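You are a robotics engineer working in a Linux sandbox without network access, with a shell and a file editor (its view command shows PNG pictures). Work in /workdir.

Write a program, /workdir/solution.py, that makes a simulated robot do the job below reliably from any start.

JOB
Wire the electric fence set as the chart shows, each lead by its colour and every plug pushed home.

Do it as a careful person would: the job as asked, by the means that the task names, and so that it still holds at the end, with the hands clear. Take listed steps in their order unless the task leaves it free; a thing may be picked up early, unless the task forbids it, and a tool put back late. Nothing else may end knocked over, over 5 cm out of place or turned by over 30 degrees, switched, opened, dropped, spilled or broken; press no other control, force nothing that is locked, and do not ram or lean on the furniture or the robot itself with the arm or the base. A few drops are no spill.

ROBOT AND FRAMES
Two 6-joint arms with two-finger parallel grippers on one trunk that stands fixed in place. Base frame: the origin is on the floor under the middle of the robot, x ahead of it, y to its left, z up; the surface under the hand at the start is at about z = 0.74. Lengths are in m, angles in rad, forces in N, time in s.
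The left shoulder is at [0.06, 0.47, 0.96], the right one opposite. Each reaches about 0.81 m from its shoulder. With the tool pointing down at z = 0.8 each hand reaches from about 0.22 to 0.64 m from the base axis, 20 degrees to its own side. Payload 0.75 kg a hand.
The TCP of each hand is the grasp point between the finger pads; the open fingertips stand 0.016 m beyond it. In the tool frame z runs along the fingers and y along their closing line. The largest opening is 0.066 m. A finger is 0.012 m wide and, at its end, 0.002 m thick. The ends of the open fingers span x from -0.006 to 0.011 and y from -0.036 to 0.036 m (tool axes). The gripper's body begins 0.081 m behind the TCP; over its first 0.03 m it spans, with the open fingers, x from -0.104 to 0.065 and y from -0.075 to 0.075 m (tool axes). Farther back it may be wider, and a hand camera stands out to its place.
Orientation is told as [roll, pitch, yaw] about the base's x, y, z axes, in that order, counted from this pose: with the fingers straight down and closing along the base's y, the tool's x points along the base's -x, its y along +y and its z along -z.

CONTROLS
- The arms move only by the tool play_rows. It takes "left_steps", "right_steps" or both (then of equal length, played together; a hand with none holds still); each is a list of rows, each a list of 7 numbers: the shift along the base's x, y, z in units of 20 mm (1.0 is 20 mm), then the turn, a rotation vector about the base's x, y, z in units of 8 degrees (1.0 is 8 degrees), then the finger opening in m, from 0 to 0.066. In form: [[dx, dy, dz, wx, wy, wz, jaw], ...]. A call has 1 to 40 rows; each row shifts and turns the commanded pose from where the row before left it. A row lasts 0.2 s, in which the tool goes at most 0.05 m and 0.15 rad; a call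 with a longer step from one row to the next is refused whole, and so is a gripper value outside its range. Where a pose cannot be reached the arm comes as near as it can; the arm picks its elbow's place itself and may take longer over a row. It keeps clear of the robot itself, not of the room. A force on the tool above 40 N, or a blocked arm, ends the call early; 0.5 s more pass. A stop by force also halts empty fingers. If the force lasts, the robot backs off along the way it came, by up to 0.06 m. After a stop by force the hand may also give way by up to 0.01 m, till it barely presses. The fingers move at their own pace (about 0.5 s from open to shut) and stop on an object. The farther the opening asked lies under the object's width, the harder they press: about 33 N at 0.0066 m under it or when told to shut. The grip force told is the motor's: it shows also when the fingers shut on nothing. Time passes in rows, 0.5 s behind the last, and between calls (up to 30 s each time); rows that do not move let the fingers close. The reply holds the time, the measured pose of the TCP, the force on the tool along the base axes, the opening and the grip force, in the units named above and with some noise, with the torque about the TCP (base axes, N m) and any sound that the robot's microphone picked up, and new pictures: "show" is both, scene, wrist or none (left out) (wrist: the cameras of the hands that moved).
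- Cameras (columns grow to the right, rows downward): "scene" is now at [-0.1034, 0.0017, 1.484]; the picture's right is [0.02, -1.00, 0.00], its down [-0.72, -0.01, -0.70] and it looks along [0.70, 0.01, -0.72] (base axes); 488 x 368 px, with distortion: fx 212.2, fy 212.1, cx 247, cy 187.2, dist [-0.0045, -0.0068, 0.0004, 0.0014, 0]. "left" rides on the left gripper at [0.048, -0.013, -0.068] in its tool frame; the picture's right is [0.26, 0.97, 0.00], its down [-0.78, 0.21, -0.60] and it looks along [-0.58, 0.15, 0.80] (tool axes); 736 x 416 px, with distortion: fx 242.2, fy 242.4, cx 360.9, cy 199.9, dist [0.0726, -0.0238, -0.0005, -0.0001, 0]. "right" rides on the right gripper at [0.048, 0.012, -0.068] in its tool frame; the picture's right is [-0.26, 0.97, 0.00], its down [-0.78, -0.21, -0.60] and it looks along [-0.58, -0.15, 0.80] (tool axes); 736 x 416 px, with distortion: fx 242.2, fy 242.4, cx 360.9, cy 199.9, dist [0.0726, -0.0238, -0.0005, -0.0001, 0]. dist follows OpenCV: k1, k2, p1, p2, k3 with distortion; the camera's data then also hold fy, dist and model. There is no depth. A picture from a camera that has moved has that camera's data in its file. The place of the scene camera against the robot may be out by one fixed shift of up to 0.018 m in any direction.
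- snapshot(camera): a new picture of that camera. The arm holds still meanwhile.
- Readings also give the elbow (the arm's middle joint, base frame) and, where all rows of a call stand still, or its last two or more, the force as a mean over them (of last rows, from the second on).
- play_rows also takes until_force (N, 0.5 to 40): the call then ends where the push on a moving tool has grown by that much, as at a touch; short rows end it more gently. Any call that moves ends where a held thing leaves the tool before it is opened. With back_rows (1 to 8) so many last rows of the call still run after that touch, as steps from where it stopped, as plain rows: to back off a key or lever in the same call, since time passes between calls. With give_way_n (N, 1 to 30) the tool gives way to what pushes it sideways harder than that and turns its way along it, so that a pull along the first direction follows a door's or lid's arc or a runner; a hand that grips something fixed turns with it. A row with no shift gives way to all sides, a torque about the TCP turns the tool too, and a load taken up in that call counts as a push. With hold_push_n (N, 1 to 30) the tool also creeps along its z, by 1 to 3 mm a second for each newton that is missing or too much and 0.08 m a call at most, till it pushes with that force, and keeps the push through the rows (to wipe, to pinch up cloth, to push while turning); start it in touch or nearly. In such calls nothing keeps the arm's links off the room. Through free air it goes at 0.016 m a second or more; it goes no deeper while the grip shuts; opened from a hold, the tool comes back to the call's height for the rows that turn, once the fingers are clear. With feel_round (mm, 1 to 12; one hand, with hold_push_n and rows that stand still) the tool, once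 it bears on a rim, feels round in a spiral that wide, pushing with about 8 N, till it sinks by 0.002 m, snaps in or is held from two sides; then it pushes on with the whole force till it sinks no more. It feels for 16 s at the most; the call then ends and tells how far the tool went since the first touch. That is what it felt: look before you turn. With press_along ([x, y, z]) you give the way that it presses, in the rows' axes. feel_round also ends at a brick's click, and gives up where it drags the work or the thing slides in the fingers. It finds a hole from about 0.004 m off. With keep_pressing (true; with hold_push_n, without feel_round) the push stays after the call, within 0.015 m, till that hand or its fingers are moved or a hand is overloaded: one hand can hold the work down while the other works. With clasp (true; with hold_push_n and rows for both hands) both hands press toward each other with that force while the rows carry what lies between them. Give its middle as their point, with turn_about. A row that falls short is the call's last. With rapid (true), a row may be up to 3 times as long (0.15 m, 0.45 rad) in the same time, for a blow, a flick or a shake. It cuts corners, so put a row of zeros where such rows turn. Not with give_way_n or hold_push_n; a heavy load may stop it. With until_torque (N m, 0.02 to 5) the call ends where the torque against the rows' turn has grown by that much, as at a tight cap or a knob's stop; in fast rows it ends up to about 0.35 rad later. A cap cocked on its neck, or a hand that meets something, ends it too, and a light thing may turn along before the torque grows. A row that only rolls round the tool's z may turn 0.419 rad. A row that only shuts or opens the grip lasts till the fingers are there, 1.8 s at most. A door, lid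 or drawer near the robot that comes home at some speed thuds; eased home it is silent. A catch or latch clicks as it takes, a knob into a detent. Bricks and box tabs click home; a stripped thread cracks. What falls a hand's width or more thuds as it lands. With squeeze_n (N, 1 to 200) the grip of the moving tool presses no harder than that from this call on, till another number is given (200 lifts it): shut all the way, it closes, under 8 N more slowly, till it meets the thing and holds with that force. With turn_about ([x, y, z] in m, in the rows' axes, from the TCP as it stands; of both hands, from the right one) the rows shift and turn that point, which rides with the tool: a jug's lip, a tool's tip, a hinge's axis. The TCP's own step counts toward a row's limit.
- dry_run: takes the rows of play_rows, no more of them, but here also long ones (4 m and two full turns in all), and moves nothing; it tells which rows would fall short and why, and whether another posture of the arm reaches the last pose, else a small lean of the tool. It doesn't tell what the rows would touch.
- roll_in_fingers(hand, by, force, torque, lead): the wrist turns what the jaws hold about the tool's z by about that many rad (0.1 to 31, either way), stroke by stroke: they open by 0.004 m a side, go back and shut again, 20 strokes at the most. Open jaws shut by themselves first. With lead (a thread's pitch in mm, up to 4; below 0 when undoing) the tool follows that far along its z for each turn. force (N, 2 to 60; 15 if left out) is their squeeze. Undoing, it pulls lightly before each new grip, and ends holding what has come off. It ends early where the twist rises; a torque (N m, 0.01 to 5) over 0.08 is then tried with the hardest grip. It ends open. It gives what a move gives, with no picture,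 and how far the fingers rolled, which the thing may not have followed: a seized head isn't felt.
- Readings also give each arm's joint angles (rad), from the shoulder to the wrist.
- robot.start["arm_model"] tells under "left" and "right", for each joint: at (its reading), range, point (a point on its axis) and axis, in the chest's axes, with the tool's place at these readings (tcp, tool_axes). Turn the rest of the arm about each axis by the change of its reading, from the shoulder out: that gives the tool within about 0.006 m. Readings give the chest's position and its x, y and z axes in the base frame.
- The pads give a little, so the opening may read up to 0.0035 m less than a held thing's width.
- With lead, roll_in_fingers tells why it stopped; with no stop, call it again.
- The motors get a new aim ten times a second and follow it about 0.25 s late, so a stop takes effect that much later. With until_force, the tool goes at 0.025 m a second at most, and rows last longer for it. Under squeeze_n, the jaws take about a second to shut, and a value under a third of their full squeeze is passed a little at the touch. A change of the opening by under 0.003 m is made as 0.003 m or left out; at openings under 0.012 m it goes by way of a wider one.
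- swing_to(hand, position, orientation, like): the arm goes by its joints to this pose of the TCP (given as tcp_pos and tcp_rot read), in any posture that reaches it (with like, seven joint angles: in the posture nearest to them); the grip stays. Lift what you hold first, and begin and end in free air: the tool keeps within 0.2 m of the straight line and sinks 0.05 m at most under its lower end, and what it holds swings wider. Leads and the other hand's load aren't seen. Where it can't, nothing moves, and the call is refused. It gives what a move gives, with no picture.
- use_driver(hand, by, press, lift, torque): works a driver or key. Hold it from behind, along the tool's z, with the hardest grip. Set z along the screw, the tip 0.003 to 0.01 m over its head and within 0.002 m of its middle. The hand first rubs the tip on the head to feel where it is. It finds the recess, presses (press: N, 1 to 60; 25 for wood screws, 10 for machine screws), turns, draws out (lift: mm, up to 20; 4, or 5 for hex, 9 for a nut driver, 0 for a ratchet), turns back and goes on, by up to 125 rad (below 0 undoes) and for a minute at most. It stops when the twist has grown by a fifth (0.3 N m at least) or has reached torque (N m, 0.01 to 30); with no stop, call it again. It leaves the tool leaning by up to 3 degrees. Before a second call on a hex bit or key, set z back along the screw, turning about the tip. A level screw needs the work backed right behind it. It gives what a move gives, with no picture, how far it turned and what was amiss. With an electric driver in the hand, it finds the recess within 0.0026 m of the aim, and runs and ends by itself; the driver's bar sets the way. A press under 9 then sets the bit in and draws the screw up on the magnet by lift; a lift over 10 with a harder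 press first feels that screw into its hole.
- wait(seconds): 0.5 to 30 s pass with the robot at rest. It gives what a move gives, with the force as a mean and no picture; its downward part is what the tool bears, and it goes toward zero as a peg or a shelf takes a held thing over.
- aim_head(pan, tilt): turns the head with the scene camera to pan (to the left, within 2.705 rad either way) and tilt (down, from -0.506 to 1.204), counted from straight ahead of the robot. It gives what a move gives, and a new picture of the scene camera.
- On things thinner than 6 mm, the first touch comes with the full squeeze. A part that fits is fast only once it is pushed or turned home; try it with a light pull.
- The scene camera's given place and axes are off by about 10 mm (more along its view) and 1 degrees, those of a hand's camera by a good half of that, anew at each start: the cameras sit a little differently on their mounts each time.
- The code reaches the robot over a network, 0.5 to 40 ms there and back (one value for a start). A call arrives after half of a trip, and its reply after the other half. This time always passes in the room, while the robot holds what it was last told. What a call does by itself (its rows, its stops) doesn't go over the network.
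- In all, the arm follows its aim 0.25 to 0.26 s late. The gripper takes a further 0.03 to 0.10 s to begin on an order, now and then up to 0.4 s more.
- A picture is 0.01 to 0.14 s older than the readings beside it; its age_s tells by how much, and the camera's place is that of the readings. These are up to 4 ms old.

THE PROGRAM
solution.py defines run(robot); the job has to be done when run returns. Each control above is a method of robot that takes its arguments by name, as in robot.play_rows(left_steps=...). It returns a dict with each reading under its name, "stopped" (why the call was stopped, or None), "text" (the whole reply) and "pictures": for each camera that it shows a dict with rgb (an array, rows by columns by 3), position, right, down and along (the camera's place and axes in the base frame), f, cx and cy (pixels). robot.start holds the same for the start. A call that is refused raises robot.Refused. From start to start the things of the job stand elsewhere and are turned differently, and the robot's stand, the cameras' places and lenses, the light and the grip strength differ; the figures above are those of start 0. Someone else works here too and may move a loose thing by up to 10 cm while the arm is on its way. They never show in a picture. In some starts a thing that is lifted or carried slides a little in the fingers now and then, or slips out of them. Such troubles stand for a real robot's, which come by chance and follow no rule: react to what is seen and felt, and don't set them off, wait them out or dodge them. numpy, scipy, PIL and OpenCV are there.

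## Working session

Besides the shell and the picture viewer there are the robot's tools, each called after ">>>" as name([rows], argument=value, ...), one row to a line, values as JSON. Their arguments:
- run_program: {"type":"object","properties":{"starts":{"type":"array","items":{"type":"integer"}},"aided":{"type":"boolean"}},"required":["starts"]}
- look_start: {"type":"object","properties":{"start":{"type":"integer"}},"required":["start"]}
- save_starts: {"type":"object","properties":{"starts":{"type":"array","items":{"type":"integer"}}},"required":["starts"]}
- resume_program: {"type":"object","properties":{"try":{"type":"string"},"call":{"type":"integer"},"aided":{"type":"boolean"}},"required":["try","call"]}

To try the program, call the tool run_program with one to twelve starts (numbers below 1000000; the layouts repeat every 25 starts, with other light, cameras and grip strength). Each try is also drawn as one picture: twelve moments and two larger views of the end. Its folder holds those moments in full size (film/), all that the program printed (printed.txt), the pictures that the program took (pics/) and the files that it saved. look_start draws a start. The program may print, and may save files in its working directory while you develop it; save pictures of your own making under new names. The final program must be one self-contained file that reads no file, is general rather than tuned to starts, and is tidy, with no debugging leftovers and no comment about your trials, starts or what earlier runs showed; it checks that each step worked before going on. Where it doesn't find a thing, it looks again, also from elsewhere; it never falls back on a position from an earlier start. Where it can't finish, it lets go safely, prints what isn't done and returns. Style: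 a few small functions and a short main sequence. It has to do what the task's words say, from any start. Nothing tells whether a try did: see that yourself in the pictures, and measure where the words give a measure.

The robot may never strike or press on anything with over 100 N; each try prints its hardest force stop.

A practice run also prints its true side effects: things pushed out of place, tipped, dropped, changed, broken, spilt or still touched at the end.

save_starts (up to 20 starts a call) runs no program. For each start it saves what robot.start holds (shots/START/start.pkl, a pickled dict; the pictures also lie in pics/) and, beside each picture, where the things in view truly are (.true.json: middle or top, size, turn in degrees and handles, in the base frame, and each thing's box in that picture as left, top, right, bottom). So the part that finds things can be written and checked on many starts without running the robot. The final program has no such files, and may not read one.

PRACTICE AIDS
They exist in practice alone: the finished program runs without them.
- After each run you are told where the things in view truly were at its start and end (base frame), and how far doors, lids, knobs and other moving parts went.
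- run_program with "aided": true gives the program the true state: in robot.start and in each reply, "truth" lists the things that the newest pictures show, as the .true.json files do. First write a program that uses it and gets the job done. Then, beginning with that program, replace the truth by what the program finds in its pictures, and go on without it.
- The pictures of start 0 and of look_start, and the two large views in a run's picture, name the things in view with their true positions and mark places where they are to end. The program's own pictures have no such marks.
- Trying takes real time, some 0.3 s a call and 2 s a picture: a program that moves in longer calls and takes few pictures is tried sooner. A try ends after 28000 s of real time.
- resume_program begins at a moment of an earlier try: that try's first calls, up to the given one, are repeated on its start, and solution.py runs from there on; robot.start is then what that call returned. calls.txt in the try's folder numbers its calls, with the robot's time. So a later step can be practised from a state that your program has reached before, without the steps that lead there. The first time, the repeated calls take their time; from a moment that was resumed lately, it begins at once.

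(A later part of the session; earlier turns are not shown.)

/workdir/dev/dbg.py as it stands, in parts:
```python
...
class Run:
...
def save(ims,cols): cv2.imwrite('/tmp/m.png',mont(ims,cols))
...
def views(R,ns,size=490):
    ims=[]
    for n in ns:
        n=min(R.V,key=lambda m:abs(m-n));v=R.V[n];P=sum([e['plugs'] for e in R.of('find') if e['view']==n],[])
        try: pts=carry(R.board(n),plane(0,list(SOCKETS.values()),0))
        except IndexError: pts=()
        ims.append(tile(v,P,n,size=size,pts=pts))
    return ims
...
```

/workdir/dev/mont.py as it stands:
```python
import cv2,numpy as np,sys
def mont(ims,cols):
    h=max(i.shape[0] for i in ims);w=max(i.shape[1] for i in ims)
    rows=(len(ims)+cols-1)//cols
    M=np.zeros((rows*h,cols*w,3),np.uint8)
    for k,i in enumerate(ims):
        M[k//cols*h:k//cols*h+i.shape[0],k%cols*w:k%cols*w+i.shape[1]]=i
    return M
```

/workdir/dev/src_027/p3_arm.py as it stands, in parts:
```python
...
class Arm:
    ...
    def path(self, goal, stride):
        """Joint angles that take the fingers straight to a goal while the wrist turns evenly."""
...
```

```bash
cd /workdir; cp -r dev/src dev/src_027; cat dev/wrap.py; cat dev/brief.sh; ls runs
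```

```text
"""dev wrapper: logs calls and the core's steps"""
import sys;sys.path.insert(0,'/workdir/dev')
import core,pickle,numpy as np,time,traceback,copy,shutil
from core import gap,pose
LOG=[];S=dict(pick='',n=0,t=0,truth=None,board=None,F=[],r=None)
def out(*a): print('%d|%.0f'%(S['n'],S['t']),*a)
def mm(x,d=1): return '['+' '.join('%.*f'%(d,v*1e3) for v in np.ravel(x))+']'
def pp(P): return '(%.0f %.0f %.0f)'%tuple(S['board'].local(P)*[1e3,1e3,57.3])
class Proxy:
    def __init__(s,r): s.r=r;s.start=r.start;s.Refused=r.Refused;LOG.append(dict(k='start',r=r.start))
    def __getattr__(s,name):
        f=getattr(s.r,name)
        def call(**kw):
            S['n']+=1;r=f(**kw);S['t']=r.get('time',S['t']);S['r']=r
            if r.get('truth') and r.get('pictures'):S['truth']=r['truth']
            if r.get('heard') or r.get('stopped'): r.get('heard')=='snap' and not r.get('stopped') or out('   *',r.get('heard') or '',(r.get('stopped') or '').split('):')[-1].split(';')[0].split('(')[0][-24:])
            LOG.append(dict(k='call',n=S['n'],name=name,kw=kw,r={k:v for k,v in r.items() if k!='pictures' or name=='aim_head'}))
            return r
        return call
def hook(owner,name,after=None,before=None):
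    f=getattr(owner,name,None)
    if f is None: print('no hook',name);return
    def g(*a,**k):
        if before: before(*a,**k)
        r=f(*a,**k)
        if after: after(r,*a,**k)
        return r
    setattr(owner,name,g)
def rec(k,**kw): LOG.append(dict(k=k,n=S['n'],**kw))
def on_look(v,arm): v.n=S['n'];v.side=arm.side;v.truth=S['truth'];rec('view',view=v)
def on_update(r,b,arm,views,*a,**k):
    S['board']=b;rec('update',names=r,state=b.state.copy(),sd=np.sqrt(np.diag(b.cover)),side=arm.side,views=[v.n for v in views])
    if set(r)&b.wired: out('  RING at wired',set(r)&b.wired)
def on_go(r,arm,goal,stride=0,load=None):
    rec('move',side=arm.side,target=arm.tool(goal),tool=arm.tool(),push=None if load is None else np.zeros(6),q=arm.q,sag=arm.sag.copy(),fr=arm.friction.copy(),w=arm.width,jaw=arm.jaw)
def on_bear(r,arm,target,point,force):
    rec('move',side=arm.side,target=target,tool=arm.tool(),push=force,q=arm.q,sag=arm.sag.copy(),fr=arm.friction.copy(),w=arm.width,jaw=arm.jaw)
def on_find(r,view,colour,board,*a): rec('find',view=view.n,colour=colour,plugs=r,board=board)
def on_survey(r,arm,b):
    rec('survey',side=arm.side,mount=arm.mount,shadow=arm.shadows[core.HELD],shadows=arm.shadows);out('survey',arm.side,mm(b.state[:3]),'mount',mm(arm.mount[:3,3]-arm.told_mount[:3,3]))
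def on_search(r,b,colour,*a): out(colour,*[pp(p) for p in r])
def on_hover(r,arm,b,colour,plug,grip,*a): S['pick']='%s %s t%.0f'%(arm.side[0],pp(r),np.degrees(np.arccos(-grip[2,2])));rec('pick',side=arm.side,colour=colour,plug=r,grip=grip)
def pre_grasp(arm,tool): S['g']=tool
def on_grasp(r,arm,tool): out('  grasp',S['pick'],'w%.1f dz%.1f'%(arm.width*1e3,(arm.tool()[2,3]-tool[2,3])*1e3));S['pick']='AGAIN'
def on_detour(r,*a): out('  DETOUR',r[0].side[0],'grip',mm(r[1][:3,3],0),np.degrees(gap(core.DOWN,r[1])[3:]).round(),'to',pp(r[2]))
def on_held(g,arm,board,colour,name,grip,*a):
    V=[e['view'] for e in LOG if e['k']=='view'][-2:];view=V[1]
    rec('held',view=view.n,views=[v.n for v in V],colour=colour,grip=g,prior=grip,tool=arm.tool(view.q),name=name);S['held']='%s %s %.0f'%(name,mm(g[:3,3]),np.degrees(np.arcsin(g[0,2])));S['F']=[]
    if not core.is_sound(g): out('   UNSOUND',S['held'])
def pre_press(arm,socket,hold,force): S['F'].append([force,np.full(3,np.nan),0])
def on_press(t,arm,socket,hold,force,*a):
    S['F'][-1][1:]=t,np.linalg.norm(S['r'][arm.side+'_wrist_force']);rec('press',force=force,tip=t,socket=socket,hold=hold,side=arm.side)
def trace(): s=' '.join('%.0f:%.1f'%(f,t[0]*1e3) for f,t,F in S['F'])+' '+mm(S['F'][-1][1][1:]);S['F']=[];return s
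def on_feel(r,arm,socket,hold): out('  ',S['held'],'r%.0f'%np.degrees(np.arcsin(socket[2,1])),'touch',trace());S['socket']=socket
def on_start(r,arm,spot,hold):
    if r is None: out('   MISS',mm((np.linalg.inv(S['socket'])@spot)[1:3,3],0),trace())
    else: S['in']='bore '+mm((np.linalg.inv(S['socket'])@r)[1:3,3])+' '+trace().split(' [')[0]+' |'
def on_push(r,*a): rec('push',ok=r,F=list(S['F']));F=max(f[2] for f in S['F']);out('   OK' if r else '   stuck',S.get('in',''),trace(),'F%.0f'%F);S['in']=''
hook(core.Arm,'look',on_look);hook(core.Board,'update',on_update);hook(core.Arm,'go',on_go);hook(core.Arm,'sway',on_bear);hook(core,'find_plugs',on_find)
hook(core,'survey',on_survey);hook(core,'search',on_search);hook(core,'hover',on_hover);hook(core,'grasp',on_grasp,pre_grasp);hook(core,'measure_hold',on_held);hook(core,'push_home',on_push)
hook(core,'press',on_press,pre_press);hook(core,'wiggle',on_press,pre_press);hook(core,'tug',lambda r,*a:out('  tug done'),lambda b,c,p,lap:(out('  TUG',pp(p),'lap',lap),S.update(pick='cord')));hook(core,'finish',None,lambda b,c,n:out('  FINISH',n));hook(core,'feel_hold',on_feel);hook(core,'start_pin',on_start);hook(core,'detour',on_detour)
def force_tugs():
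    f=core.advance;cnt=[0];done=set()
    def g(b,colour,names,attempt):
        key=(colour,len(names))
        if key not in done:
            done.add(key);cnt[0]+=1
            try: f(b,colour,names,2+3*(1+cnt[0]%4))
            except core.Trouble as t:
                print('tug lead:',t)
                for a in b.arms: core.recover(a,b)
        return f(b,colour,names,attempt)
    core.advance=g
def run(robot,main=None):
    shutil.copy(core.__file__,'core_used.py');t=time.time();so=sys.stdout;sys.stdout=open('log.txt','w',1)
    try: (main or core.run)(Proxy(robot))
    except Exception: traceback.print_exc(file=sys.stdout)
    out('real %.0f s'%(time.time()-t));pickle.dump(LOG,open('log.pkl','wb'));sys.stdout=so
    print('wired',len(S['board'].wired))
#!/bin/sh
# only the unusual lines of the logs
for d in "$@"; do echo "== $d"; grep -E -B1 "lead:|stuck|MISS|UNSOUND|DETOUR|TUG|FINISH|RING|\*|Not done|Error|w1[3-9]" /workdir/runs/$d/log.txt | grep -v '^--' | cut -c1-${W:-150}; done
003_start0
004_start0
005_start0
006_start0
007_start0
008_start0
009_start0
010_start0
011_start0
012_start0
012_start13
012_start18
012_start20
012_start3
012_start7
013_start0
014_start0
014_start3
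015_start0
015_start18
015_start3
016_start3
017_start0
017_start13
017_start18
017_start20
017_start3
017_start7
018_start0
018_start13
019_start0
019_start13
020_start13
020_start20
021_start1
021_start2
022_start4
022_start5
023_start10
023_start11
023_start12
023_start6
023_start8
023_start9
024_start10
024_start8
025_start14
025_start15
025_start16
025_start17
025_start19
025_start21
025_start22
025_start23
025_start24
025_start25
025_start28
025_start33
026_start32
026_start35
026_start38
026_start39
026_start40
026_start42
026_start43
026_start45
026_start46
026_start48
026_start49
026_start58
```

>>> run_program(starts=[68,93,71,64,74,65,83,60,51,52,55,63])

```text
start 68: the program ran to its end; ended at 1725 s after 1131 calls; force stops 1, the hardest at 40 N; side effects: none; picture: runs/027_start68/film.png
truly, at the start (base frame, m): yellow lead middle [0.256, 0.183, 0.743]; yellow plug middle [0.35, 0.214, 0.747], turned -101.0 degrees; yellow plug middle [0.338, 0.114, 0.746], turned -106.0 degrees; black lead middle [0.27, 0.257, 0.744]; black plug middle [0.325, 0.339, 0.746], turned -63.0 degrees; black plug middle [0.375, 0.259, 0.746], turned -64.0 degrees; red lead middle [0.266, -0.21, 0.743]; red plug middle [0.364, -0.178, 0.746], turned -99.0 degrees; red plug middle [0.35, -0.271, 0.746], turned -99.0 degrees; blue lead middle [0.293, -0.091, 0.743]; blue plug middle [0.377, -0.03, 0.746], turned -81.0 degrees; blue plug middle [0.392, -0.123, 0.746], turned -81.0 degrees; green lead middle [0.24, -0.161, 0.742]; green plug middle [0.397, 0.016, 0.746], turned -93.0 degrees; green plug middle [0.377, -0.354, 0.746], turned -93.0 degrees
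truly, at the end (base frame, m): yellow lead middle [0.36, 0.313, 0.768]; yellow plug middle [0.435, 0.251, 0.792], turned -93.0 degrees; yellow plug middle [0.435, 0.379, 0.792], turned -87.0 degrees; black lead middle [0.397, 0.095, 0.767]; black plug middle [0.436, 0.07, 0.792], turned -90.0 degrees; black plug middle [0.435, 0.18, 0.792], turned -89.0 degrees; red lead middle [0.383, -0.081, 0.765]; red plug middle [0.438, -0.155, 0.792], turned -90.0 degrees; red plug middle [0.438, -0.05, 0.792], turned -90.0 degrees; blue lead middle [0.413, -0.3, 0.786]; blue plug middle [0.438, -0.32, 0.792], turned -90.0 degrees; blue plug middle [0.438, -0.215, 0.792], turned -90.0 degrees; green lead middle [0.296, -0.191, 0.756]; green plug middle [0.438, 0.01, 0.792], turned -90.0 degrees; green plug middle [0.438, -0.38, 0.792], turned -90.0 degrees; tall standard middle [0.425, -0.821, 0.826], turned -90.0 degrees
wired 10

start 93: the program ran to its end; ended at 1666 s after 1089 calls; force stops 1, the hardest at 40 N; side effects: none; picture: runs/027_start93/film.png
truly, at the start (base frame, m): yellow lead middle [0.256, 0.183, 0.743]; yellow plug middle [0.35, 0.214, 0.747], turned -101.0 degrees; yellow plug middle [0.338, 0.114, 0.746], turned -106.0 degrees; black lead middle [0.27, 0.257, 0.744]; black plug middle [0.325, 0.339, 0.746], turned -63.0 degrees; black plug middle [0.375, 0.259, 0.746], turned -64.0 degrees; red lead middle [0.266, -0.21, 0.743]; red plug middle [0.364, -0.178, 0.746], turned -99.0 degrees; red plug middle [0.35, -0.271, 0.746], turned -99.0 degrees; blue lead middle [0.293, -0.091, 0.743]; blue plug middle [0.377, -0.03, 0.746], turned -81.0 degrees; blue plug middle [0.392, -0.123, 0.746], turned -81.0 degrees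; green lead middle [0.24, -0.161, 0.742]; green plug middle [0.397, 0.016, 0.746], turned -93.0 degrees; green plug middle [0.377, -0.354, 0.746], turned -93.0 degrees
truly, at the end (base frame, m): yellow lead middle [0.353, 0.303, 0.795]; yellow plug middle [0.434, 0.25, 0.792], turned -91.0 degrees; yellow plug middle [0.435, 0.38, 0.792], turned -88.0 degrees; black lead middle [0.381, 0.104, 0.8]; black plug middle [0.436, 0.07, 0.792], turned 135.0 degrees; black plug middle [0.434, 0.18, 0.792], turned 91.0 degrees; red lead middle [0.384, -0.083, 0.765]; red plug middle [0.436, -0.155, 0.792], turned -90.0 degrees; red plug middle [0.438, -0.05, 0.792], turned -90.0 degrees; blue lead middle [0.405, -0.296, 0.789]; blue plug middle [0.438, -0.32, 0.792], turned -91.0 degrees; blue plug middle [0.437, -0.215, 0.792], turned -90.0 degrees; green lead middle [0.296, -0.189, 0.756]; green plug middle [0.438, 0.01, 0.792], turned -90.0 degrees; green plug middle [0.436, -0.38, 0.792], turned -91.0 degrees; tall standard middle [0.425, -0.821, 0.826], turned -90.0 degrees
wired 10

start 71: the program ran to its end; ended at 1822 s after 997 calls; force stops 0; side effects: none; picture: runs/027_start71/film.png
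truly, at the start (base frame, m): yellow lead middle [0.317, 0.189, 0.743]; yellow plug middle [0.424, 0.189, 0.746], turned -118.0 degrees; yellow plug middle [0.365, 0.1, 0.746], turned -120.0 degrees; black lead middle [0.343, 0.353, 0.743]; black plug middle [0.443, 0.372, 0.746], turned -107.0 degrees; black plug middle [0.416, 0.282, 0.746], turned -107.0 degrees; red lead middle [0.278, -0.179, 0.744]; red plug middle [0.377, -0.13, 0.746], turned -84.0 degrees; red plug middle [0.363, -0.212, 0.747], turned -79.0 degrees; blue lead middle [0.297, -0.059, 0.743]; blue plug middle [0.368, 0.017, 0.746], turned -70.0 degrees; blue plug middle [0.4, -0.071, 0.746], turned -70.0 degrees; green lead middle [0.257, -0.053, 0.743]; green plug middle [0.388, 0.147, 0.747], turned -81.0 degrees; green plug middle [0.427, -0.222, 0.746], turned -82.0 degrees
truly, at the end (base frame, m): yellow lead middle [0.415, 0.315, 0.772]; yellow plug middle [0.485, 0.25, 0.792], turned -92.0 degrees; yellow plug middle [0.486, 0.38, 0.792], turned -90.0 degrees; black lead middle [0.409, 0.119, 0.774]; black plug middle [0.485, 0.07, 0.793], turned -91.0 degrees; black plug middle [0.486, 0.18, 0.792], turned -89.0 degrees; red lead middle [0.407, -0.099, 0.764]; red plug middle [0.487, -0.05, 0.792], turned -90.0 degrees; red plug middle [0.487, -0.155, 0.792], turned -90.0 degrees; blue lead middle [0.443, -0.298, 0.768]; blue plug middle [0.488, -0.32, 0.792], turned -90.0 degrees; blue plug middle [0.487, -0.215, 0.792], turned -89.0 degrees; green lead middle [0.39, 0.038, 0.767]; green plug middle [0.387, -0.044, 0.754], turned 122.0 degrees; green plug middle [0.487, 0.01, 0.792], turned -89.0 degrees; tall standard middle [0.475, -0.821, 0.826], turned -90.0 degrees
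wired 9

start 64: the program ran to its end; ended at 1492 s after 1001 calls; force stops 7, the hardest at 40 N; side effects: none; picture: runs/027_start64/film.png
truly, at the start (base frame, m): yellow lead middle [0.376, 0.126, 0.743]; yellow plug middle [0.477, 0.141, 0.746], turned -108.0 degrees; yellow plug middle [0.447, 0.052, 0.746], turned -108.0 degrees; black lead middle [0.382, 0.339, 0.743]; black plug middle [0.481, 0.363, 0.746], turned -104.0 degrees; black plug middle [0.458, 0.271, 0.746], turned -104.0 degrees; red lead middle [0.283, -0.128, 0.744]; red plug middle [0.378, -0.147, 0.747], turned -128.0 degrees; red plug middle [0.347, -0.206, 0.746], turned -117.0 degrees; blue lead middle [0.353, -0.125, 0.743]; blue plug middle [0.409, -0.038, 0.746], turned -61.0 degrees; blue plug middle [0.457, -0.121, 0.746], turned -59.0 degrees; green lead middle [0.285, -0.092, 0.743]; green plug middle [0.428, 0.1, 0.747], turned -88.0 degrees; green plug middle [0.428, -0.269, 0.746], turned -87.0 degrees
truly, at the end (base frame, m): yellow lead middle [0.461, 0.271, 0.775]; yellow plug middle [0.536, 0.2, 0.792], turned -91.0 degrees; yellow plug middle [0.535, 0.33, 0.793], turned -90.0 degrees; black lead middle [0.502, 0.044, 0.767]; black plug middle [0.536, 0.02, 0.792], turned -89.0 degrees; black plug middle [0.535, 0.129, 0.792], turned -88.0 degrees; red lead middle [0.468, -0.184, 0.793]; red plug middle [0.538, -0.1, 0.792], turned -89.0 degrees; red plug middle [0.538, -0.205, 0.792], turned -90.0 degrees; blue lead middle [0.476, -0.305, 0.789]; blue plug middle [0.537, -0.37, 0.792], turned 90.0 degrees; blue plug middle [0.536, -0.265, 0.792], turned -90.0 degrees; green lead middle [0.48, -0.195, 0.769]; green plug middle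 [0.536, -0.04, 0.792], turned 89.0 degrees; green plug middle [0.537, -0.43, 0.792], turned 90.0 degrees
wired 10

start 74: the program ran to its end; ended at 1166 s after 782 calls; force stops 0; side effects: none; picture: runs/027_start74/film.png
truly, at the start (base frame, m): yellow lead middle [0.339, 0.095, 0.743]; yellow plug middle [0.436, 0.126, 0.746], turned -100.0 degrees; yellow plug middle [0.42, 0.033, 0.746], turned -100.0 degrees; black lead middle [0.365, 0.212, 0.743]; black plug middle [0.449, 0.269, 0.746], turned -83.0 degrees; black plug middle [0.46, 0.175, 0.746], turned -83.0 degrees; red lead middle [0.332, -0.196, 0.743]; red plug middle [0.415, -0.154, 0.746], turned -96.0 degrees; red plug middle [0.433, -0.241, 0.746], turned -92.0 degrees; blue lead middle [0.369, -0.189, 0.744]; blue plug middle [0.428, -0.102, 0.747], turned -60.0 degrees; blue plug middle [0.472, -0.185, 0.746], turned -59.0 degrees; green lead middle [0.305, -0.247, 0.742]; green plug middle [0.453, -0.062, 0.746], turned -90.0 degrees; green plug middle [0.453, -0.432, 0.746], turned -90.0 degrees
truly, at the end (base frame, m): yellow lead middle [0.468, 0.237, 0.777]; yellow plug middle [0.536, 0.15, 0.792], turned -92.0 degrees; yellow plug middle [0.535, 0.28, 0.793], turned -90.0 degrees; black lead middle [0.498, -0.006, 0.767]; black plug middle [0.536, -0.03, 0.792], turned -90.0 degrees; black plug middle [0.535, 0.079, 0.792], turned -88.0 degrees; red lead middle [0.451, -0.199, 0.766]; red plug middle [0.538, -0.15, 0.792], turned -90.0 degrees; red plug middle [0.538, -0.255, 0.792], turned -90.0 degrees; blue lead middle [0.473, -0.391, 0.769]; blue plug middle [0.537, -0.42, 0.792], turned -91.0 degrees; blue plug middle [0.538, -0.315,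 0.792], turned -89.0 degrees; green lead middle [0.396, -0.287, 0.757]; green plug middle [0.538, -0.09, 0.792], turned -90.0 degrees; green plug middle [0.538, -0.48, 0.792], turned -90.0 degrees
wired 10

start 65: the program ran to its end; ended at 1296 s after 817 calls; force stops 0; side effects: none; picture: runs/027_start65/film.png
truly, at the start (base frame, m): yellow lead middle [0.299, 0.282, 0.743]; yellow plug middle [0.4, 0.279, 0.746], turned -119.0 degrees; yellow plug middle [0.355, 0.197, 0.746], turned -119.0 degrees; black lead middle [0.338, 0.492, 0.743]; black plug middle [0.44, 0.488, 0.746], turned -120.0 degrees; black plug middle [0.393, 0.406, 0.746], turned -120.0 degrees; red lead middle [0.325, -0.105, 0.743]; red plug middle [0.419, -0.062, 0.746], turned -93.0 degrees; red plug middle [0.415, -0.156, 0.746], turned -93.0 degrees; blue lead middle [0.324, 0.104, 0.743]; blue plug middle [0.428, 0.109, 0.746], turned -114.0 degrees; blue plug middle [0.39, 0.023, 0.746], turned -114.0 degrees; green lead middle [0.243, -0.022, 0.742]; green plug middle [0.408, 0.148, 0.746], turned -96.0 degrees; green plug middle [0.372, -0.221, 0.746], turned -96.0 degrees
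truly, at the end (base frame, m): yellow lead middle [0.449, 0.441, 0.768]; yellow plug middle [0.486, 0.35, 0.792], turned -91.0 degrees; yellow plug middle [0.486, 0.48, 0.793], turned -90.0 degrees; black lead middle [0.432, 0.192, 0.781]; black plug middle [0.484, 0.17, 0.793], turned -91.0 degrees; black plug middle [0.486, 0.279, 0.792], turned -88.0 degrees; red lead middle [0.446, 0.029, 0.768]; red plug middle [0.488, -0.055, 0.792], turned -91.0 degrees; red plug middle [0.488, 0.05, 0.792], turned -91.0 degrees; blue lead middle [0.443, -0.198, 0.768]; blue plug middle [0.488, -0.22, 0.792], turned -90.0 degrees; blue plug middle [0.488, -0.115, 0.792], turned -89.0 degrees; green lead middle [0.347, -0.089, 0.757]; green plug middle [0.487, 0.11, 0.792], turned -90.0 degrees; green plug middle [0.488, -0.28, 0.792], turned -90.0 degrees; tall standard middle [0.475, -0.721, 0.826], turned -90.0 degrees
wired 10

start 83: the program ran to its end; ended at 2191 s after 1273 calls; force stops 0; side effects: none; picture: runs/027_start83/film.png
truly, at the start (base frame, m): yellow lead middle [0.305, 0.049, 0.743]; yellow plug middle [0.403, 0.079, 0.746], turned -100.0 degrees; yellow plug middle [0.386, -0.013, 0.746], turned -99.0 degrees; black lead middle [0.315, 0.206, 0.743]; black plug middle [0.41, 0.244, 0.746], turned -96.0 degrees; black plug middle [0.401, 0.15, 0.746], turned -96.0 degrees; red lead middle [0.368, -0.167, 0.744]; red plug middle [0.46, -0.118, 0.746], turned -89.0 degrees; red plug middle [0.462, -0.212, 0.746], turned -89.0 degrees; blue lead middle [0.389, -0.119, 0.743]; blue plug middle [0.476, -0.061, 0.746], turned -83.0 degrees; blue plug middle [0.487, -0.155, 0.746], turned -83.0 degrees; green lead middle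 [0.292, -0.142, 0.743]; green plug middle [0.439, 0.043, 0.746], turned -90.0 degrees; green plug middle [0.44, -0.327, 0.746], turned -89.0 degrees
truly, at the end (base frame, m): yellow lead middle [0.513, 0.292, 0.778]; yellow plug middle [0.536, 0.2, 0.792], turned -91.0 degrees; yellow plug middle [0.535, 0.33, 0.791], turned -90.0 degrees; black lead middle [0.498, 0.045, 0.768]; black plug middle [0.535, 0.02, 0.793], turned -90.0 degrees; black plug middle [0.535, 0.13, 0.792], turned -88.0 degrees; red lead middle [0.448, -0.15, 0.775]; red plug middle [0.538, -0.1, 0.792], turned -90.0 degrees; red plug middle [0.538, -0.205, 0.792], turned -90.0 degrees; blue lead middle [0.458, -0.331, 0.774]; blue plug middle [0.538, -0.37, 0.792], turned -90.0 degrees; blue plug middle [0.538, -0.265, 0.792], turned -89.0 degrees; green lead middle [0.41, 0.127, 0.76]; green plug middle [0.527, 0.372, 0.752], turned -82.0 degrees; green plug middle [0.538, -0.04, 0.792], turned -90.0 degrees
wired 9

start 60: the program ran to its end; ended at 1235 s after 815 calls; force stops 0; side effects: none; picture: runs/027_start60/film.png
truly, at the start (base frame, m): yellow lead middle [0.327, 0.123, 0.743]; yellow plug middle [0.411, 0.179, 0.746], turned -84.0 degrees; yellow plug middle [0.421, 0.086, 0.746], turned -84.0 degrees; black lead middle [0.362, 0.322, 0.743]; black plug middle [0.452, 0.37, 0.746], turned -90.0 degrees; black plug middle [0.452, 0.275, 0.746], turned -90.0 degrees; red lead middle [0.296, -0.209, 0.744]; red plug middle [0.35, -0.124, 0.747], turned -60.0 degrees; red plug middle [0.4, -0.197, 0.746], turned -58.0 degrees; blue lead middle [0.334, -0.15, 0.743]; blue plug middle [0.389, -0.063, 0.746], turned -60.0 degrees; blue plug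 middle [0.439, -0.143, 0.746], turned -60.0 degrees; green lead middle [0.239, -0.166, 0.742]; green plug middle [0.38, 0.024, 0.746], turned -88.0 degrees; green plug middle [0.393, -0.346, 0.746], turned -88.0 degrees
truly, at the end (base frame, m): yellow lead middle [0.422, 0.287, 0.771]; yellow plug middle [0.485, 0.2, 0.792], turned -92.0 degrees; yellow plug middle [0.485, 0.33, 0.792], turned -89.0 degrees; black lead middle [0.455, 0.045, 0.77]; black plug middle [0.485, 0.02, 0.793], turned -89.0 degrees; black plug middle [0.486, 0.13, 0.792], turned -89.0 degrees; red lead middle [0.401, -0.169, 0.793]; red plug middle [0.488, -0.1, 0.792], turned -90.0 degrees; red plug middle [0.488, -0.205, 0.792], turned -90.0 degrees; blue lead middle [0.425, -0.341, 0.768]; blue plug middle [0.488, -0.37, 0.792], turned -90.0 degrees; blue plug middle [0.488, -0.265, 0.792], turned -89.0 degrees; green lead middle [0.347, -0.237, 0.756]; green plug middle [0.488, -0.04, 0.792], turned -90.0 degrees; green plug middle [0.488, -0.43, 0.792], turned -90.0 degrees
wired 10

start 51: the program ran to its end; ended at 1362 s after 927 calls; force stops 2, the hardest at 40 N; side effects: none; picture: runs/027_start51/film.png
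truly, at the start (base frame, m): yellow lead middle [0.397, 0.171, 0.743]; yellow plug middle [0.49, 0.211, 0.746], turned -94.0 degrees; yellow plug middle [0.484, 0.117, 0.746], turned -94.0 degrees; black lead middle [0.312, 0.168, 0.744]; black plug middle [0.366, 0.255, 0.746], turned -59.0 degrees; black plug middle [0.413, 0.175, 0.747], turned -59.0 degrees; red lead middle [0.311, -0.125, 0.744]; red plug middle [0.379, -0.057, 0.747], turned -77.0 degrees; red plug middle [0.421, -0.143, 0.746], turned -79.0 degrees; blue lead middle [0.39, -0.045, 0.743]; blue plug middle [0.487, -0.006, 0.746], turned -96.0 degrees; blue plug middle [0.477, -0.1, 0.746], turned -95.0 degrees; green lead middle [0.33, -0.085, 0.743]; green plug middle [0.501, 0.08, 0.746], turned -98.0 degrees; green plug middle [0.452, -0.287, 0.746], turned -98.0 degrees
truly, at the end (base frame, m): yellow lead middle [0.47, 0.333, 0.771]; yellow plug middle [0.536, 0.25, 0.792], turned -91.0 degrees; yellow plug middle [0.536, 0.38, 0.792], turned -90.0 degrees; black lead middle [0.483, 0.091, 0.769]; black plug middle [0.535, 0.07, 0.793], turned -88.0 degrees; black plug middle [0.536, 0.18, 0.792], turned -89.0 degrees; red lead middle [0.451, -0.099, 0.768]; red plug middle [0.537, -0.05, 0.792], turned -90.0 degrees; red plug middle [0.538, -0.155, 0.792], turned -90.0 degrees; blue lead middle [0.463, -0.291, 0.77]; blue plug middle [0.538, -0.32, 0.792], turned -90.0 degrees; blue plug middle [0.538, -0.215, 0.792], turned -89.0 degrees; green lead middle [0.436, -0.156, 0.757]; green plug middle [0.538, 0.01, 0.792], turned -90.0 degrees; green plug middle [0.538, -0.38, 0.792], turned -90.0 degrees; tall standard middle [0.525, -0.821, 0.826], turned -90.0 degrees
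wired 10

start 52: the program ran to its end; ended at 1060 s after 708 calls; force stops 0; side effects: none; picture: runs/027_start52/film.png
truly, at the start (base frame, m): yellow lead middle [0.357, 0.067, 0.743]; yellow plug middle [0.433, 0.134, 0.746], turned -76.0 degrees; yellow plug middle [0.456, 0.042, 0.746], turned -76.0 degrees; black lead middle [0.372, 0.242, 0.743]; black plug middle [0.451, 0.307, 0.746], turned -78.0 degrees; black plug middle [0.47, 0.215, 0.746], turned -78.0 degrees; red lead middle [0.329, -0.211, 0.743]; red plug middle [0.425, -0.172, 0.746], turned -95.0 degrees; red plug middle [0.416, -0.266, 0.746], turned -95.0 degrees; blue lead middle [0.391, -0.15, 0.744]; blue plug middle [0.471, -0.084, 0.746], turned -77.0 degrees; blue plug middle [0.492, -0.176, 0.746], turned -77.0 degrees; green lead middle [0.311, -0.188, 0.742]; green plug middle [0.457, -0.001, 0.746], turned -89.0 degrees; green plug middle [0.461, -0.371, 0.746], turned -89.0 degrees
truly, at the end (base frame, m): yellow lead middle [0.475, 0.238, 0.771]; yellow plug middle [0.535, 0.15, 0.792], turned -91.0 degrees; yellow plug middle [0.534, 0.28, 0.793], turned -90.0 degrees; black lead middle [0.496, -0.007, 0.771]; black plug middle [0.535, -0.03, 0.792], turned -91.0 degrees; black plug middle [0.536, 0.08, 0.792], turned -89.0 degrees; red lead middle [0.451, -0.206, 0.767]; red plug middle [0.538, -0.15, 0.792], turned -90.0 degrees; red plug middle [0.538, -0.255, 0.792], turned -90.0 degrees; blue lead middle [0.479, -0.395, 0.769]; blue plug middle [0.537, -0.42, 0.792], turned -89.0 degrees; blue plug middle [0.538, -0.315, 0.792], turned -89.0 degrees; green lead middle [0.396, -0.289, 0.757]; green plug middle [0.537, -0.09, 0.792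], turned -90.0 degrees; green plug middle [0.538, -0.48, 0.792], turned -90.0 degrees
wired 10

start 55: the program ran to its end; ended at 1086 s after 717 calls; force stops 0; side effects: none; picture: runs/027_start55/film.png
truly, at the start (base frame, m): yellow lead middle [0.337, 0.164, 0.744]; yellow plug middle [0.437, 0.176, 0.746], turned -110.0 degrees; yellow plug middle [0.406, 0.087, 0.746], turned -111.0 degrees; black lead middle [0.287, 0.22, 0.743]; black plug middle [0.379, 0.263, 0.746], turned -92.0 degrees; black plug middle [0.375, 0.169, 0.746], turned -92.0 degrees; red lead middle [0.381, -0.042, 0.744]; red plug middle [0.484, -0.067, 0.746], turned -129.0 degrees; red plug middle [0.424, -0.129, 0.746], turned -121.0 degrees; blue lead middle [0.387, -0.047, 0.743]; blue plug middle [0.47, 0.013, 0.746], turned -85.0 degrees; blue plug middle [0.488, -0.089, 0.746], turned -86.0 degrees; green lead middle [0.285, -0.15, 0.742]; green plug middle [0.424, 0.042, 0.746], turned -87.0 degrees; green plug middle [0.44, -0.328, 0.746], turned -87.0 degrees
truly, at the end (base frame, m): yellow lead middle [0.507, 0.34, 0.768]; yellow plug middle [0.535, 0.25, 0.792], turned -92.0 degrees; yellow plug middle [0.535, 0.38, 0.793], turned -90.0 degrees; black lead middle [0.503, 0.095, 0.767]; black plug middle [0.536, 0.07, 0.792], turned -90.0 degrees; black plug middle [0.535, 0.18, 0.792], turned -88.0 degrees; red lead middle [0.448, -0.094, 0.791]; red plug middle [0.538, -0.05, 0.792], turned -90.0 degrees; blue lead middle [0.458, -0.28, 0.774]; green lead middle [0.396, -0.191, 0.757]; tall standard middle [0.525, -0.821, 0.826], turned -90.0 degrees
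wired 10

start 63: the program ran to its end; ended at 1057 s after 719 calls; force stops 1, the hardest at 40 N; side effects: none; picture: runs/027_start63/film.png
truly, at the start (base frame, m): yellow lead middle [0.314, 0.092, 0.742]; yellow plug middle [0.414, 0.108, 0.746], turned -109.0 degrees; yellow plug middle [0.384, 0.019, 0.746], turned -109.0 degrees; black lead middle [0.4, 0.289, 0.743]; black plug middle [0.487, 0.342, 0.746], turned -86.0 degrees; black plug middle [0.493, 0.248, 0.746], turned -86.0 degrees; red lead middle [0.355, -0.125, 0.744]; red plug middle [0.444, -0.071, 0.746], turned -86.0 degrees; red plug middle [0.451, -0.165, 0.746], turned -86.0 degrees; blue lead middle [0.381, -0.055, 0.743]; blue plug middle [0.477, -0.016, 0.746], turned -95.0 degrees; blue plug middle [0.47, -0.11, 0.746], turned -95.0 degrees; green lead middle [0.378, -0.143, 0.744]; green plug middle [0.464, 0.031, 0.746], turned -84.0 degrees; green plug middle [0.5, -0.338, 0.746], turned -84.0 degrees
truly, at the end (base frame, m): yellow lead middle [0.476, 0.337, 0.772]; yellow plug middle [0.535, 0.25, 0.793], turned -91.0 degrees; yellow plug middle [0.535, 0.38, 0.793], turned -89.0 degrees; black lead middle [0.488, 0.097, 0.768]; black plug middle [0.535, 0.07, 0.793], turned -90.0 degrees; black plug middle [0.536, 0.18, 0.792], turned -89.0 degrees; red lead middle [0.451, -0.104, 0.766]; red plug middle [0.537, -0.05, 0.792], turned -90.0 degrees; red plug middle [0.537, -0.155, 0.792], turned -90.0 degrees; blue lead middle [0.462, -0.275, 0.773]; blue plug middle [0.538, -0.32, 0.792], turned -91.0 degrees; blue plug middle [0.538, -0.215, 0.792], turned -89.0 degrees; green lead middle [0.431, -0.172, 0.757]; green plug middle [0.538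, 0.01, 0.792], turned -90.0 degrees; green plug middle [0.538, -0.38, 0.792], turned -90.0 degrees; tall standard middle [0.525, -0.821, 0.826], turned -90.0 degrees
wired 10
```

```bash
cd /workdir; grep -n "" runs/027_start71/log.txt | sed -n '28,200p' | cut -c1-170
```

```text
28:422|648    stuck bore [-0.5 -2.0] 4:2.0 6:3.3 7:5.9 | 6:6.8 8:9.3 10:10.0 12:11.7 14:12.6 0:12.8 [-0.2 0.2] F20
29:427|653   grasp AGAIN w11.8 dz1.2
30:430|656    OK  6:11.9 8:12.9 0:12.6 [-0.5 0.0] F21
31:438|669 blue (-101 -83 17) (-132 5 22)
32:448|684   grasp r (-100 -83 17) t30 w11.8 dz2.7
33:477|721    arrester OUT [0.6 0.2 16.6] 30 r0 touch 2:0.0 2:-0.1 [1.9 -1.1]
34:489|739    stuck bore [-0.1 -1.8] 4:-0.1 6:2.0 7:4.3 | 6:8.7 8:12.6 0:12.3 [-0.2 0.2] F21
35:494|744   grasp AGAIN w11.8 dz-2.2
36:496|746    OK  6:9.6 0:10.2 [-0.1 0.6] F16
37:502|756 blue (-137 -70 64)
38:512|775   grasp r (-138 -69 64) t30 w11.8 dz3.8
39:547|821    tester FENCE [-2.6 0.3 15.9] 31 r0 touch 2:0.2 2:-0.1 [-0.2 -1.8]
40:553|831    MISS [-0 0] 4:-0.1 6:0.1 [-5.0 -1.6]
41:563|845    OK bore [-0.5 -1.5] 4:2.1 6:4.2 | 6:6.7 8:8.3 10:10.7 12:14.5 0:14.6 [0.1 -0.2] F24
42:573|864 green (-46 -166 -7) (-115 335 53)
43:green lead: something is in the way of the fingers
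44:601|916 green (-114 333 54) (-31 -162 -18)
45:601|916   DETOUR r grip [-18 0 15] [ 20. -30.  -5.] to (-100 -344 -0)
46:green lead: the plug is not where it was
47:622|972 green (-115 333 54) (-31 -163 -18)
48:622|972   TUG (-31 -163 -18) lap 0
49:635|994   grasp cord w2.2 dz-0.1
50:642|1003   tug done
51:649|1015 green (-98 -125 9) (-115 335 53)
52:661|1038   grasp r (-97 -125 8) t30 w11.8 dz0.3
53:698|1086    energizer GROUND [-5.5 0.4 13.7] 31 r30 touch 2:1.4 2:1.4 [1.0 -0.7]
54:704|1096    MISS [0 -0] 4:-0.4 6:0.6 [-1.7 -0.1]
55:712|1108    MISS [0 -3] 4:-0.3 6:-0.2 [-7.7 -1.6]
56:717|1117    MISS [0 3] 4:0.5 6:0.7 [-5.2 -1.6]
57:727|1129    OK bore [-0.7 -0.9] 4:3.7 | 6:7.1 8:9.9 10:12.9 0:13.2 [0.6 0.3] F21
58:735|1145 green (-114 338 48)
59:735|1145   DETOUR l grip [-6 0 13] [  0. -15.   0.] to (-100 47 -0)
60:745|1159   grasp l (-114 338 46) t15 w11.8 dz-0.0
61:768|1191 green (-109 48 -38)
62:768|1191   DETOUR l grip [-6 0 13] [  0. -15.   0.] to (-100 -40 -0)
63:778|1205   grasp l (-108 47 -36) t15 w11.8 dz-2.4
64:800|1235 green (-99 -48 -143)
65:800|1235   DETOUR r grip [-6 0 13] [0. 0. 0.] to (-100 -322 -57)
66:green lead: a pose is out of reach
67:809|1263 green (-99 -51 -146)
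68:809|1263   DETOUR r grip [-6 0 13] [0. 0. 0.] to (-100 -322 -59)
69:green lead: a pose is out of reach
70:815|1284 green (-98 -50 -145)
71:815|1284   TUG (-98 -50 -145) lap 0
72:green lead: no free stretch of the cord is in reach
73:819|1292 green (-99 -51 -146)
74:819|1292   DETOUR r grip [-6 0 13] [0. 0. 0.] to (-100 -322 -58)
75:green lead: a pose is out of reach
76:825|1312 green (-99 -48 -141)
77:825|1312   DETOUR r grip [-6 0 13] [0. 0. 0.] to (-100 -322 -56)
78:green lead: a pose is out of reach
79:832|1333 green (-99 -52 -147)
80:832|1333   TUG (-99 -52 -147) lap 1
81:green lead: no free stretch of the cord is in reach
82:836|1341 green (-99 -50 -146)
83:836|1341   DETOUR r grip [-6 0 13] [0. 0. 0.] to (-100 -322 -58)
84:green lead: a pose is out of reach
85:842|1362 green (-99 -52 -148)
86:842|1362   DETOUR r grip [-6 0 13] [0. 0. 0.] to (-100 -322 -59)
87:green lead: a pose is out of reach
88:851|1391 green (-99 -48 -141)
89:851|1391   TUG (-99 -48 -141) lap 2
90:green lead: no free stretch of the cord is in reach
91:855|1400 green (-99 -51 -145)
92:855|1400   DETOUR r grip [-6 0 13] [0. 0. 0.] to (-100 -322 -58)
93:green lead: a pose is out of reach
94:861|1421 green (-98 -50 -145)
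95:861|1421   DETOUR r grip [-6 0 13] [0. 0. 0.] to (-100 -322 -58)
96:green lead: a pose is out of reach
97:867|1441 green (-99 -50 -145) (-34 1 -154)
98:867|1441   TUG (-34 1 -154) lap 3
99:green lead: no free stretch of the cord is in reach
100:871|1450 green (-99 -50 -145)
101:871|1450   DETOUR r grip [-6 0 13] [0. 0. 0.] to (-100 -322 -58)
102:green lead: a pose is out of reach
103:877|1470 green (-99 -48 -141)
104:877|1470   DETOUR r grip [-6 0 13] [0. 0. 0.] to (-100 -322 -57)
105:green lead: a pose is out of reach
106:884|1492 green (-99 -52 -148)
107:884|1492   TUG (-99 -52 -148) lap 4
108:green lead: no free stretch of the cord is in reach
109:900|1536 green (-100 -47 -141)
110:900|1536   DETOUR r grip [-6 0 13] [0. 0. 0.] to (-100 -321 -57)
111:green lead: a pose is out of reach
112:909|1564 green (-100 -50 -145)
113:909|1564   DETOUR r grip [-6 0 13] [0. 0. 0.] to (-100 -322 -58)
114:green lead: a pose is out of reach
115:915|1585 green (-100 -50 -145)
116:915|1585   TUG (-100 -50 -145) lap 0
117:green lead: no free stretch of the cord is in reach
118:919|1592 green (-99 -50 -146)
119:919|1592   DETOUR r grip [-6 0 13] [0. 0. 0.] to (-100 -322 -58)
120:green lead: a pose is out of reach
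121:925|1612 green (-100 -48 -141)
122:925|1612   DETOUR r grip [-6 0 13] [0. 0. 0.] to (-100 -322 -56)
123:green lead: a pose is out of reach
124:932|1633 green (-101 -53 -147)
125:932|1633   TUG (-101 -53 -147) lap 1
126:green lead: no free stretch of the cord is in reach
127:936|1641 green (-99 -50 -145)
128:936|1641   DETOUR r grip [-6 0 13] [0. 0. 0.] to (-100 -322 -58)
129:green lead: a pose is out of reach
130:942|1662 green (-100 -52 -148)
131:942|1662   DETOUR r grip [-6 0 13] [0. 0. 0.] to (-100 -322 -59)
132:green lead: a pose is out of reach
133:948|1682 green (-101 -48 -141)
134:948|1682   TUG (-101 -48 -141) lap 2
135:green lead: no free stretch of the cord is in reach
136:952|1691 green (-99 -50 -145)
137:952|1691   DETOUR r grip [-6 0 13] [0. 0. 0.] to (-100 -322 -58)
138:green lead: a pose is out of reach
139:958|1711 green (-100 -50 -145)
140:958|1711   DETOUR r grip [-6 0 13] [0. 0. 0.] to (-100 -322 -58)
141:green lead: a pose is out of reach
142:964|1732 green (-100 -50 -145) (-35 2 -153)
143:964|1732   TUG (-35 2 -153) lap 3
144:green lead: no free stretch of the cord is in reach
145:968|1741 green (-100 -50 -145)
146:968|1741   DETOUR r grip [-6 0 13] [0. 0. 0.] to (-100 -322 -58)
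147:green lead: a pose is out of reach
148:974|1761 green (-100 -48 -142)
149:974|1761   DETOUR r grip [-6 0 13] [0. 0. 0.] to (-100 -322 -57)
150:green lead: a pose is out of reach
151:981|1782 green (-100 -52 -147)
152:981|1782   TUG (-100 -52 -147) lap 4
153:green lead: no free stretch of the cord is in reach
154:Not done: the green lead is not in tester GROUND.
155:997|1822 real 2818 s
```

```bash
cd /workdir; grep -n "" runs/027_start83/log.txt | sed -n '28,200p' | cut -c1-170; cat dev/dbg.py
```

```text
28:430|655 blue (-65 -112 -11) (-67 -16 -16)
29:440|669   grasp r (-64 -112 -12) t30 w11.8 dz0.4
30:471|708    arrester OUT [-7.6 0.1 13.1] 31 r0 touch 2:1.8 2:1.8 [0.2 -1.9]
31:481|722    OK bore [0.6 0.2] 4:2.1 6:4.4 | 6:8.1 8:9.7 10:13.6 0:13.9 [0.2 1.4] F23
32:487|732 blue (-87 -77 40)
33:497|749   grasp r (-86 -74 39) t30 w12.0 dz2.9
34:537|800    tester FENCE [-6.4 0.5 14.9] 33 r0 touch 2:2.7 2:3.1 [-0.4 -1.5]
35:550|819    OK bore [-0.4 0.5] 4:1.4 6:2.9 7:3.9 | 6:8.3 8:8.4 10:9.9 12:12.9 14:14.1 0:13.5 [-0.6 0.1] F33
36:582|884 green (-151 -168 -72)
37:593|904   grasp r (-151 -167 -72) t30 w11.8 dz1.8
38:626|946    energizer GROUND [-10.3 0.2 13.2] 32 r15 touch 2:1.9 2:1.3 [-0.3 -1.6]
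39:639|964    OK bore [-0.3 1.1] 4:2.5 6:4.2 | 6:9.6 8:10.9 10:10.9 12:14.4 0:14.4 [-0.6 0.4] F31
40:green lead: no loose plug was found
41:green lead: no loose plug was found
42:green lead: no loose plug was found
43:green lead: no loose plug was found
44:green lead: no loose plug was found
45:green lead: no loose plug was found
46:green lead: no loose plug was found
47:green lead: no loose plug was found
48:green lead: no loose plug was found
49:green lead: no loose plug was found
50:green lead: no loose plug was found
51:green lead: no loose plug was found
52:green lead: no loose plug was found
53:green lead: no loose plug was found
54:green lead: no loose plug was found
55:green lead: no loose plug was found
56:green lead: no loose plug was found
57:green lead: no loose plug was found
58:green lead: no loose plug was found
59:green lead: no loose plug was found
60:green lead: no loose plug was found
61:green lead: no loose plug was found
62:green lead: no loose plug was found
63:green lead: no loose plug was found
64:green lead: no loose plug was found
65:green lead: no loose plug was found
66:green lead: no loose plug was found
67:green lead: no loose plug was found
68:green lead: no loose plug was found
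69:green lead: no loose plug was found
70:Not done: the green lead is not in tester GROUND.
71:1273|2191 real 2958 s
import sys;sys.path.insert(0,'/workdir/dev')
from core import *
import pickle,glob
from mont import mont
np.set_printoptions(precision=1,suppress=True,linewidth=200)
class Run:
    def __init__(s,name):
        s.dir=glob.glob('/workdir/runs/*%s'%name)[0] if '_' in str(name) else glob.glob('/workdir/runs/%03d_*'%int(name))[0]
        s.L=pickle.load(open(s.dir+'/log.pkl','rb'));s.V={e['n']:e['view'] for e in s.L if e['k']=='view'}
        s.sv={e['side']:e for e in s.L if e['k']=='survey'};s.start=s.L[0]['r']
    def of(s,k): return [e for e in s.L if e['k']==k]
    def board(s,n):
        st=[e for e in s.of('update') if e['n']<=n][-1]['state'];return pose([st[0],st[1],SOCKET_Z],[0,0,st[2]])
def tile(v,plugs=(),lab='',centre=None,r=None,size=200,mask=None,rgb=None,pts=()):
    rgb=v.rgb if rgb is None else rgb
    if centre is None: k=size/736;u0=np.zeros(2);wh=(size,int(416*k))
    else: k=size/(2*r);u0=np.array(centre)-r;wh=(size,size)
    A=np.c_[np.eye(2)*k,-u0*k];im=cv2.warpAffine(np.ascontiguousarray(rgb[...,::-1]),A,wh,flags=cv2.INTER_CUBIC if k>1 else cv2.INTER_AREA)
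    if mask is not None:
        m=cv2.warpAffine(mask.astype('f4'),A,wh)>0;cv2.drawContours(im,cv2.findContours(m.astype('u1'),cv2.RETR_LIST,cv2.CHAIN_APPROX_NONE)[0],-1,(255,255,0),1)
    for P,col in zip(plugs,[(255,0,255),(255,255,255),(0,255,255)]*9):
        for part in plug_parts(): cv2.polylines(im,[cv2.convexHull(((v.project(carry(P,part))-u0)*k*16).astype('i4'))],True,col,1,cv2.LINE_AA,4)
    for X in pts: cv2.drawMarker(im,tuple(((v.project(X)-u0)*k).round().astype(int).tolist()),(0,255,255),cv2.MARKER_CROSS,7)
    im=im[::-1,::-1].copy();cv2.putText(im,str(lab),(2,12),0,.42,(0,0,0),3);cv2.putText(im,str(lab),(2,12),0,.42,(255,255,255));return im
def save(ims,cols): cv2.imwrite('/tmp/m.png',mont(ims,cols))
def held(R,sel=slice(None)):
    ims=[]
    for e in R.of('held')[sel]:
        v=R.V[e['view']];c=v.project(carry(e['tool'],np.array([.008,0,.008])))
        ims.append(tile(v,[e['tool']@np.linalg.inv(e['grip'])],'%d %s'%(v.n,e['colour']),c,60,mask=R.sv[v.side]['shadow']))
    return ims
def views(R,ns,size=490):
    ims=[]
    for n in ns:
        n=min(R.V,key=lambda m:abs(m-n));v=R.V[n];P=sum([e['plugs'] for e in R.of('find') if e['view']==n],[])
        try: pts=carry(R.board(n),plane(0,list(SOCKETS.values()),0))
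        except IndexError: pts=()
        ims.append(tile(v,P,n,size=size,pts=pts))
    return ims
if __name__=='__main__':
    R=Run(sys.argv[1])
    if sys.argv[2]=='held': save(held(R)[:32],8)
    else: save(views(R,list(map(int,sys.argv[2:]))),3)
```

View /workdir/runs/027_start55/film.png

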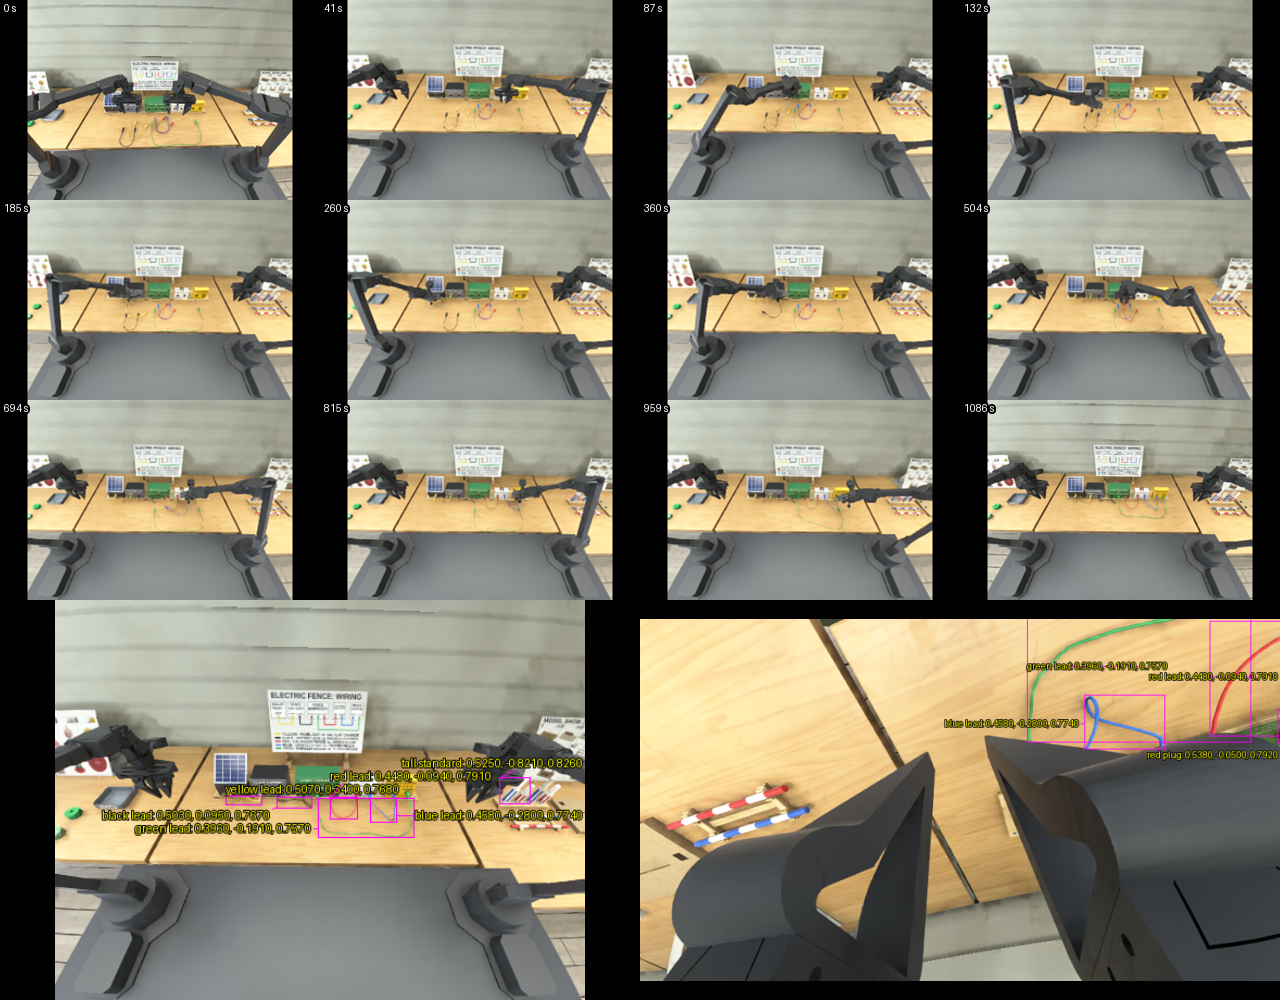

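```bash
cd /workdir; python3 - <<'E'
import sys;sys.path.insert(0,'dev')
from dbg import *
R=Run('027_start55');ns=sorted(R.V)[-5:]
ims=views(R,ns,420)
R=Run('027_start71');ns=[n for n in sorted(R.V) if 563<n<812];print(ns)
ims+=views(R,[567,570,573,649,735,745,768,778,800,809],420)
save(ims,3)
E
ls runs/027_start71/film runs/027_start83/film
```

```text
[569, 573, 578, 580, 593, 597, 599, 601, 607, 612, 616, 620, 622, 626, 645, 649, 654, 677, 680, 687, 690, 735, 738, 768, 771, 800, 806, 809]
runs/027_start71/film:
00_0s.png
01_55s.png
02_116s.png
03_184s.png
04_285s.png
05_439s.png
06_602s.png
07_784s.png
08_983s.png
09_1211s.png
10_1507s.png
11_1822s.png

runs/027_start83/film:
00_0s.png
01_55s.png
02_123s.png
03_212s.png
04_331s.png
05_505s.png
06_732s.png
07_906s.png
08_1119s.png
09_1455s.png
10_1799s.png
11_2191s.png
```

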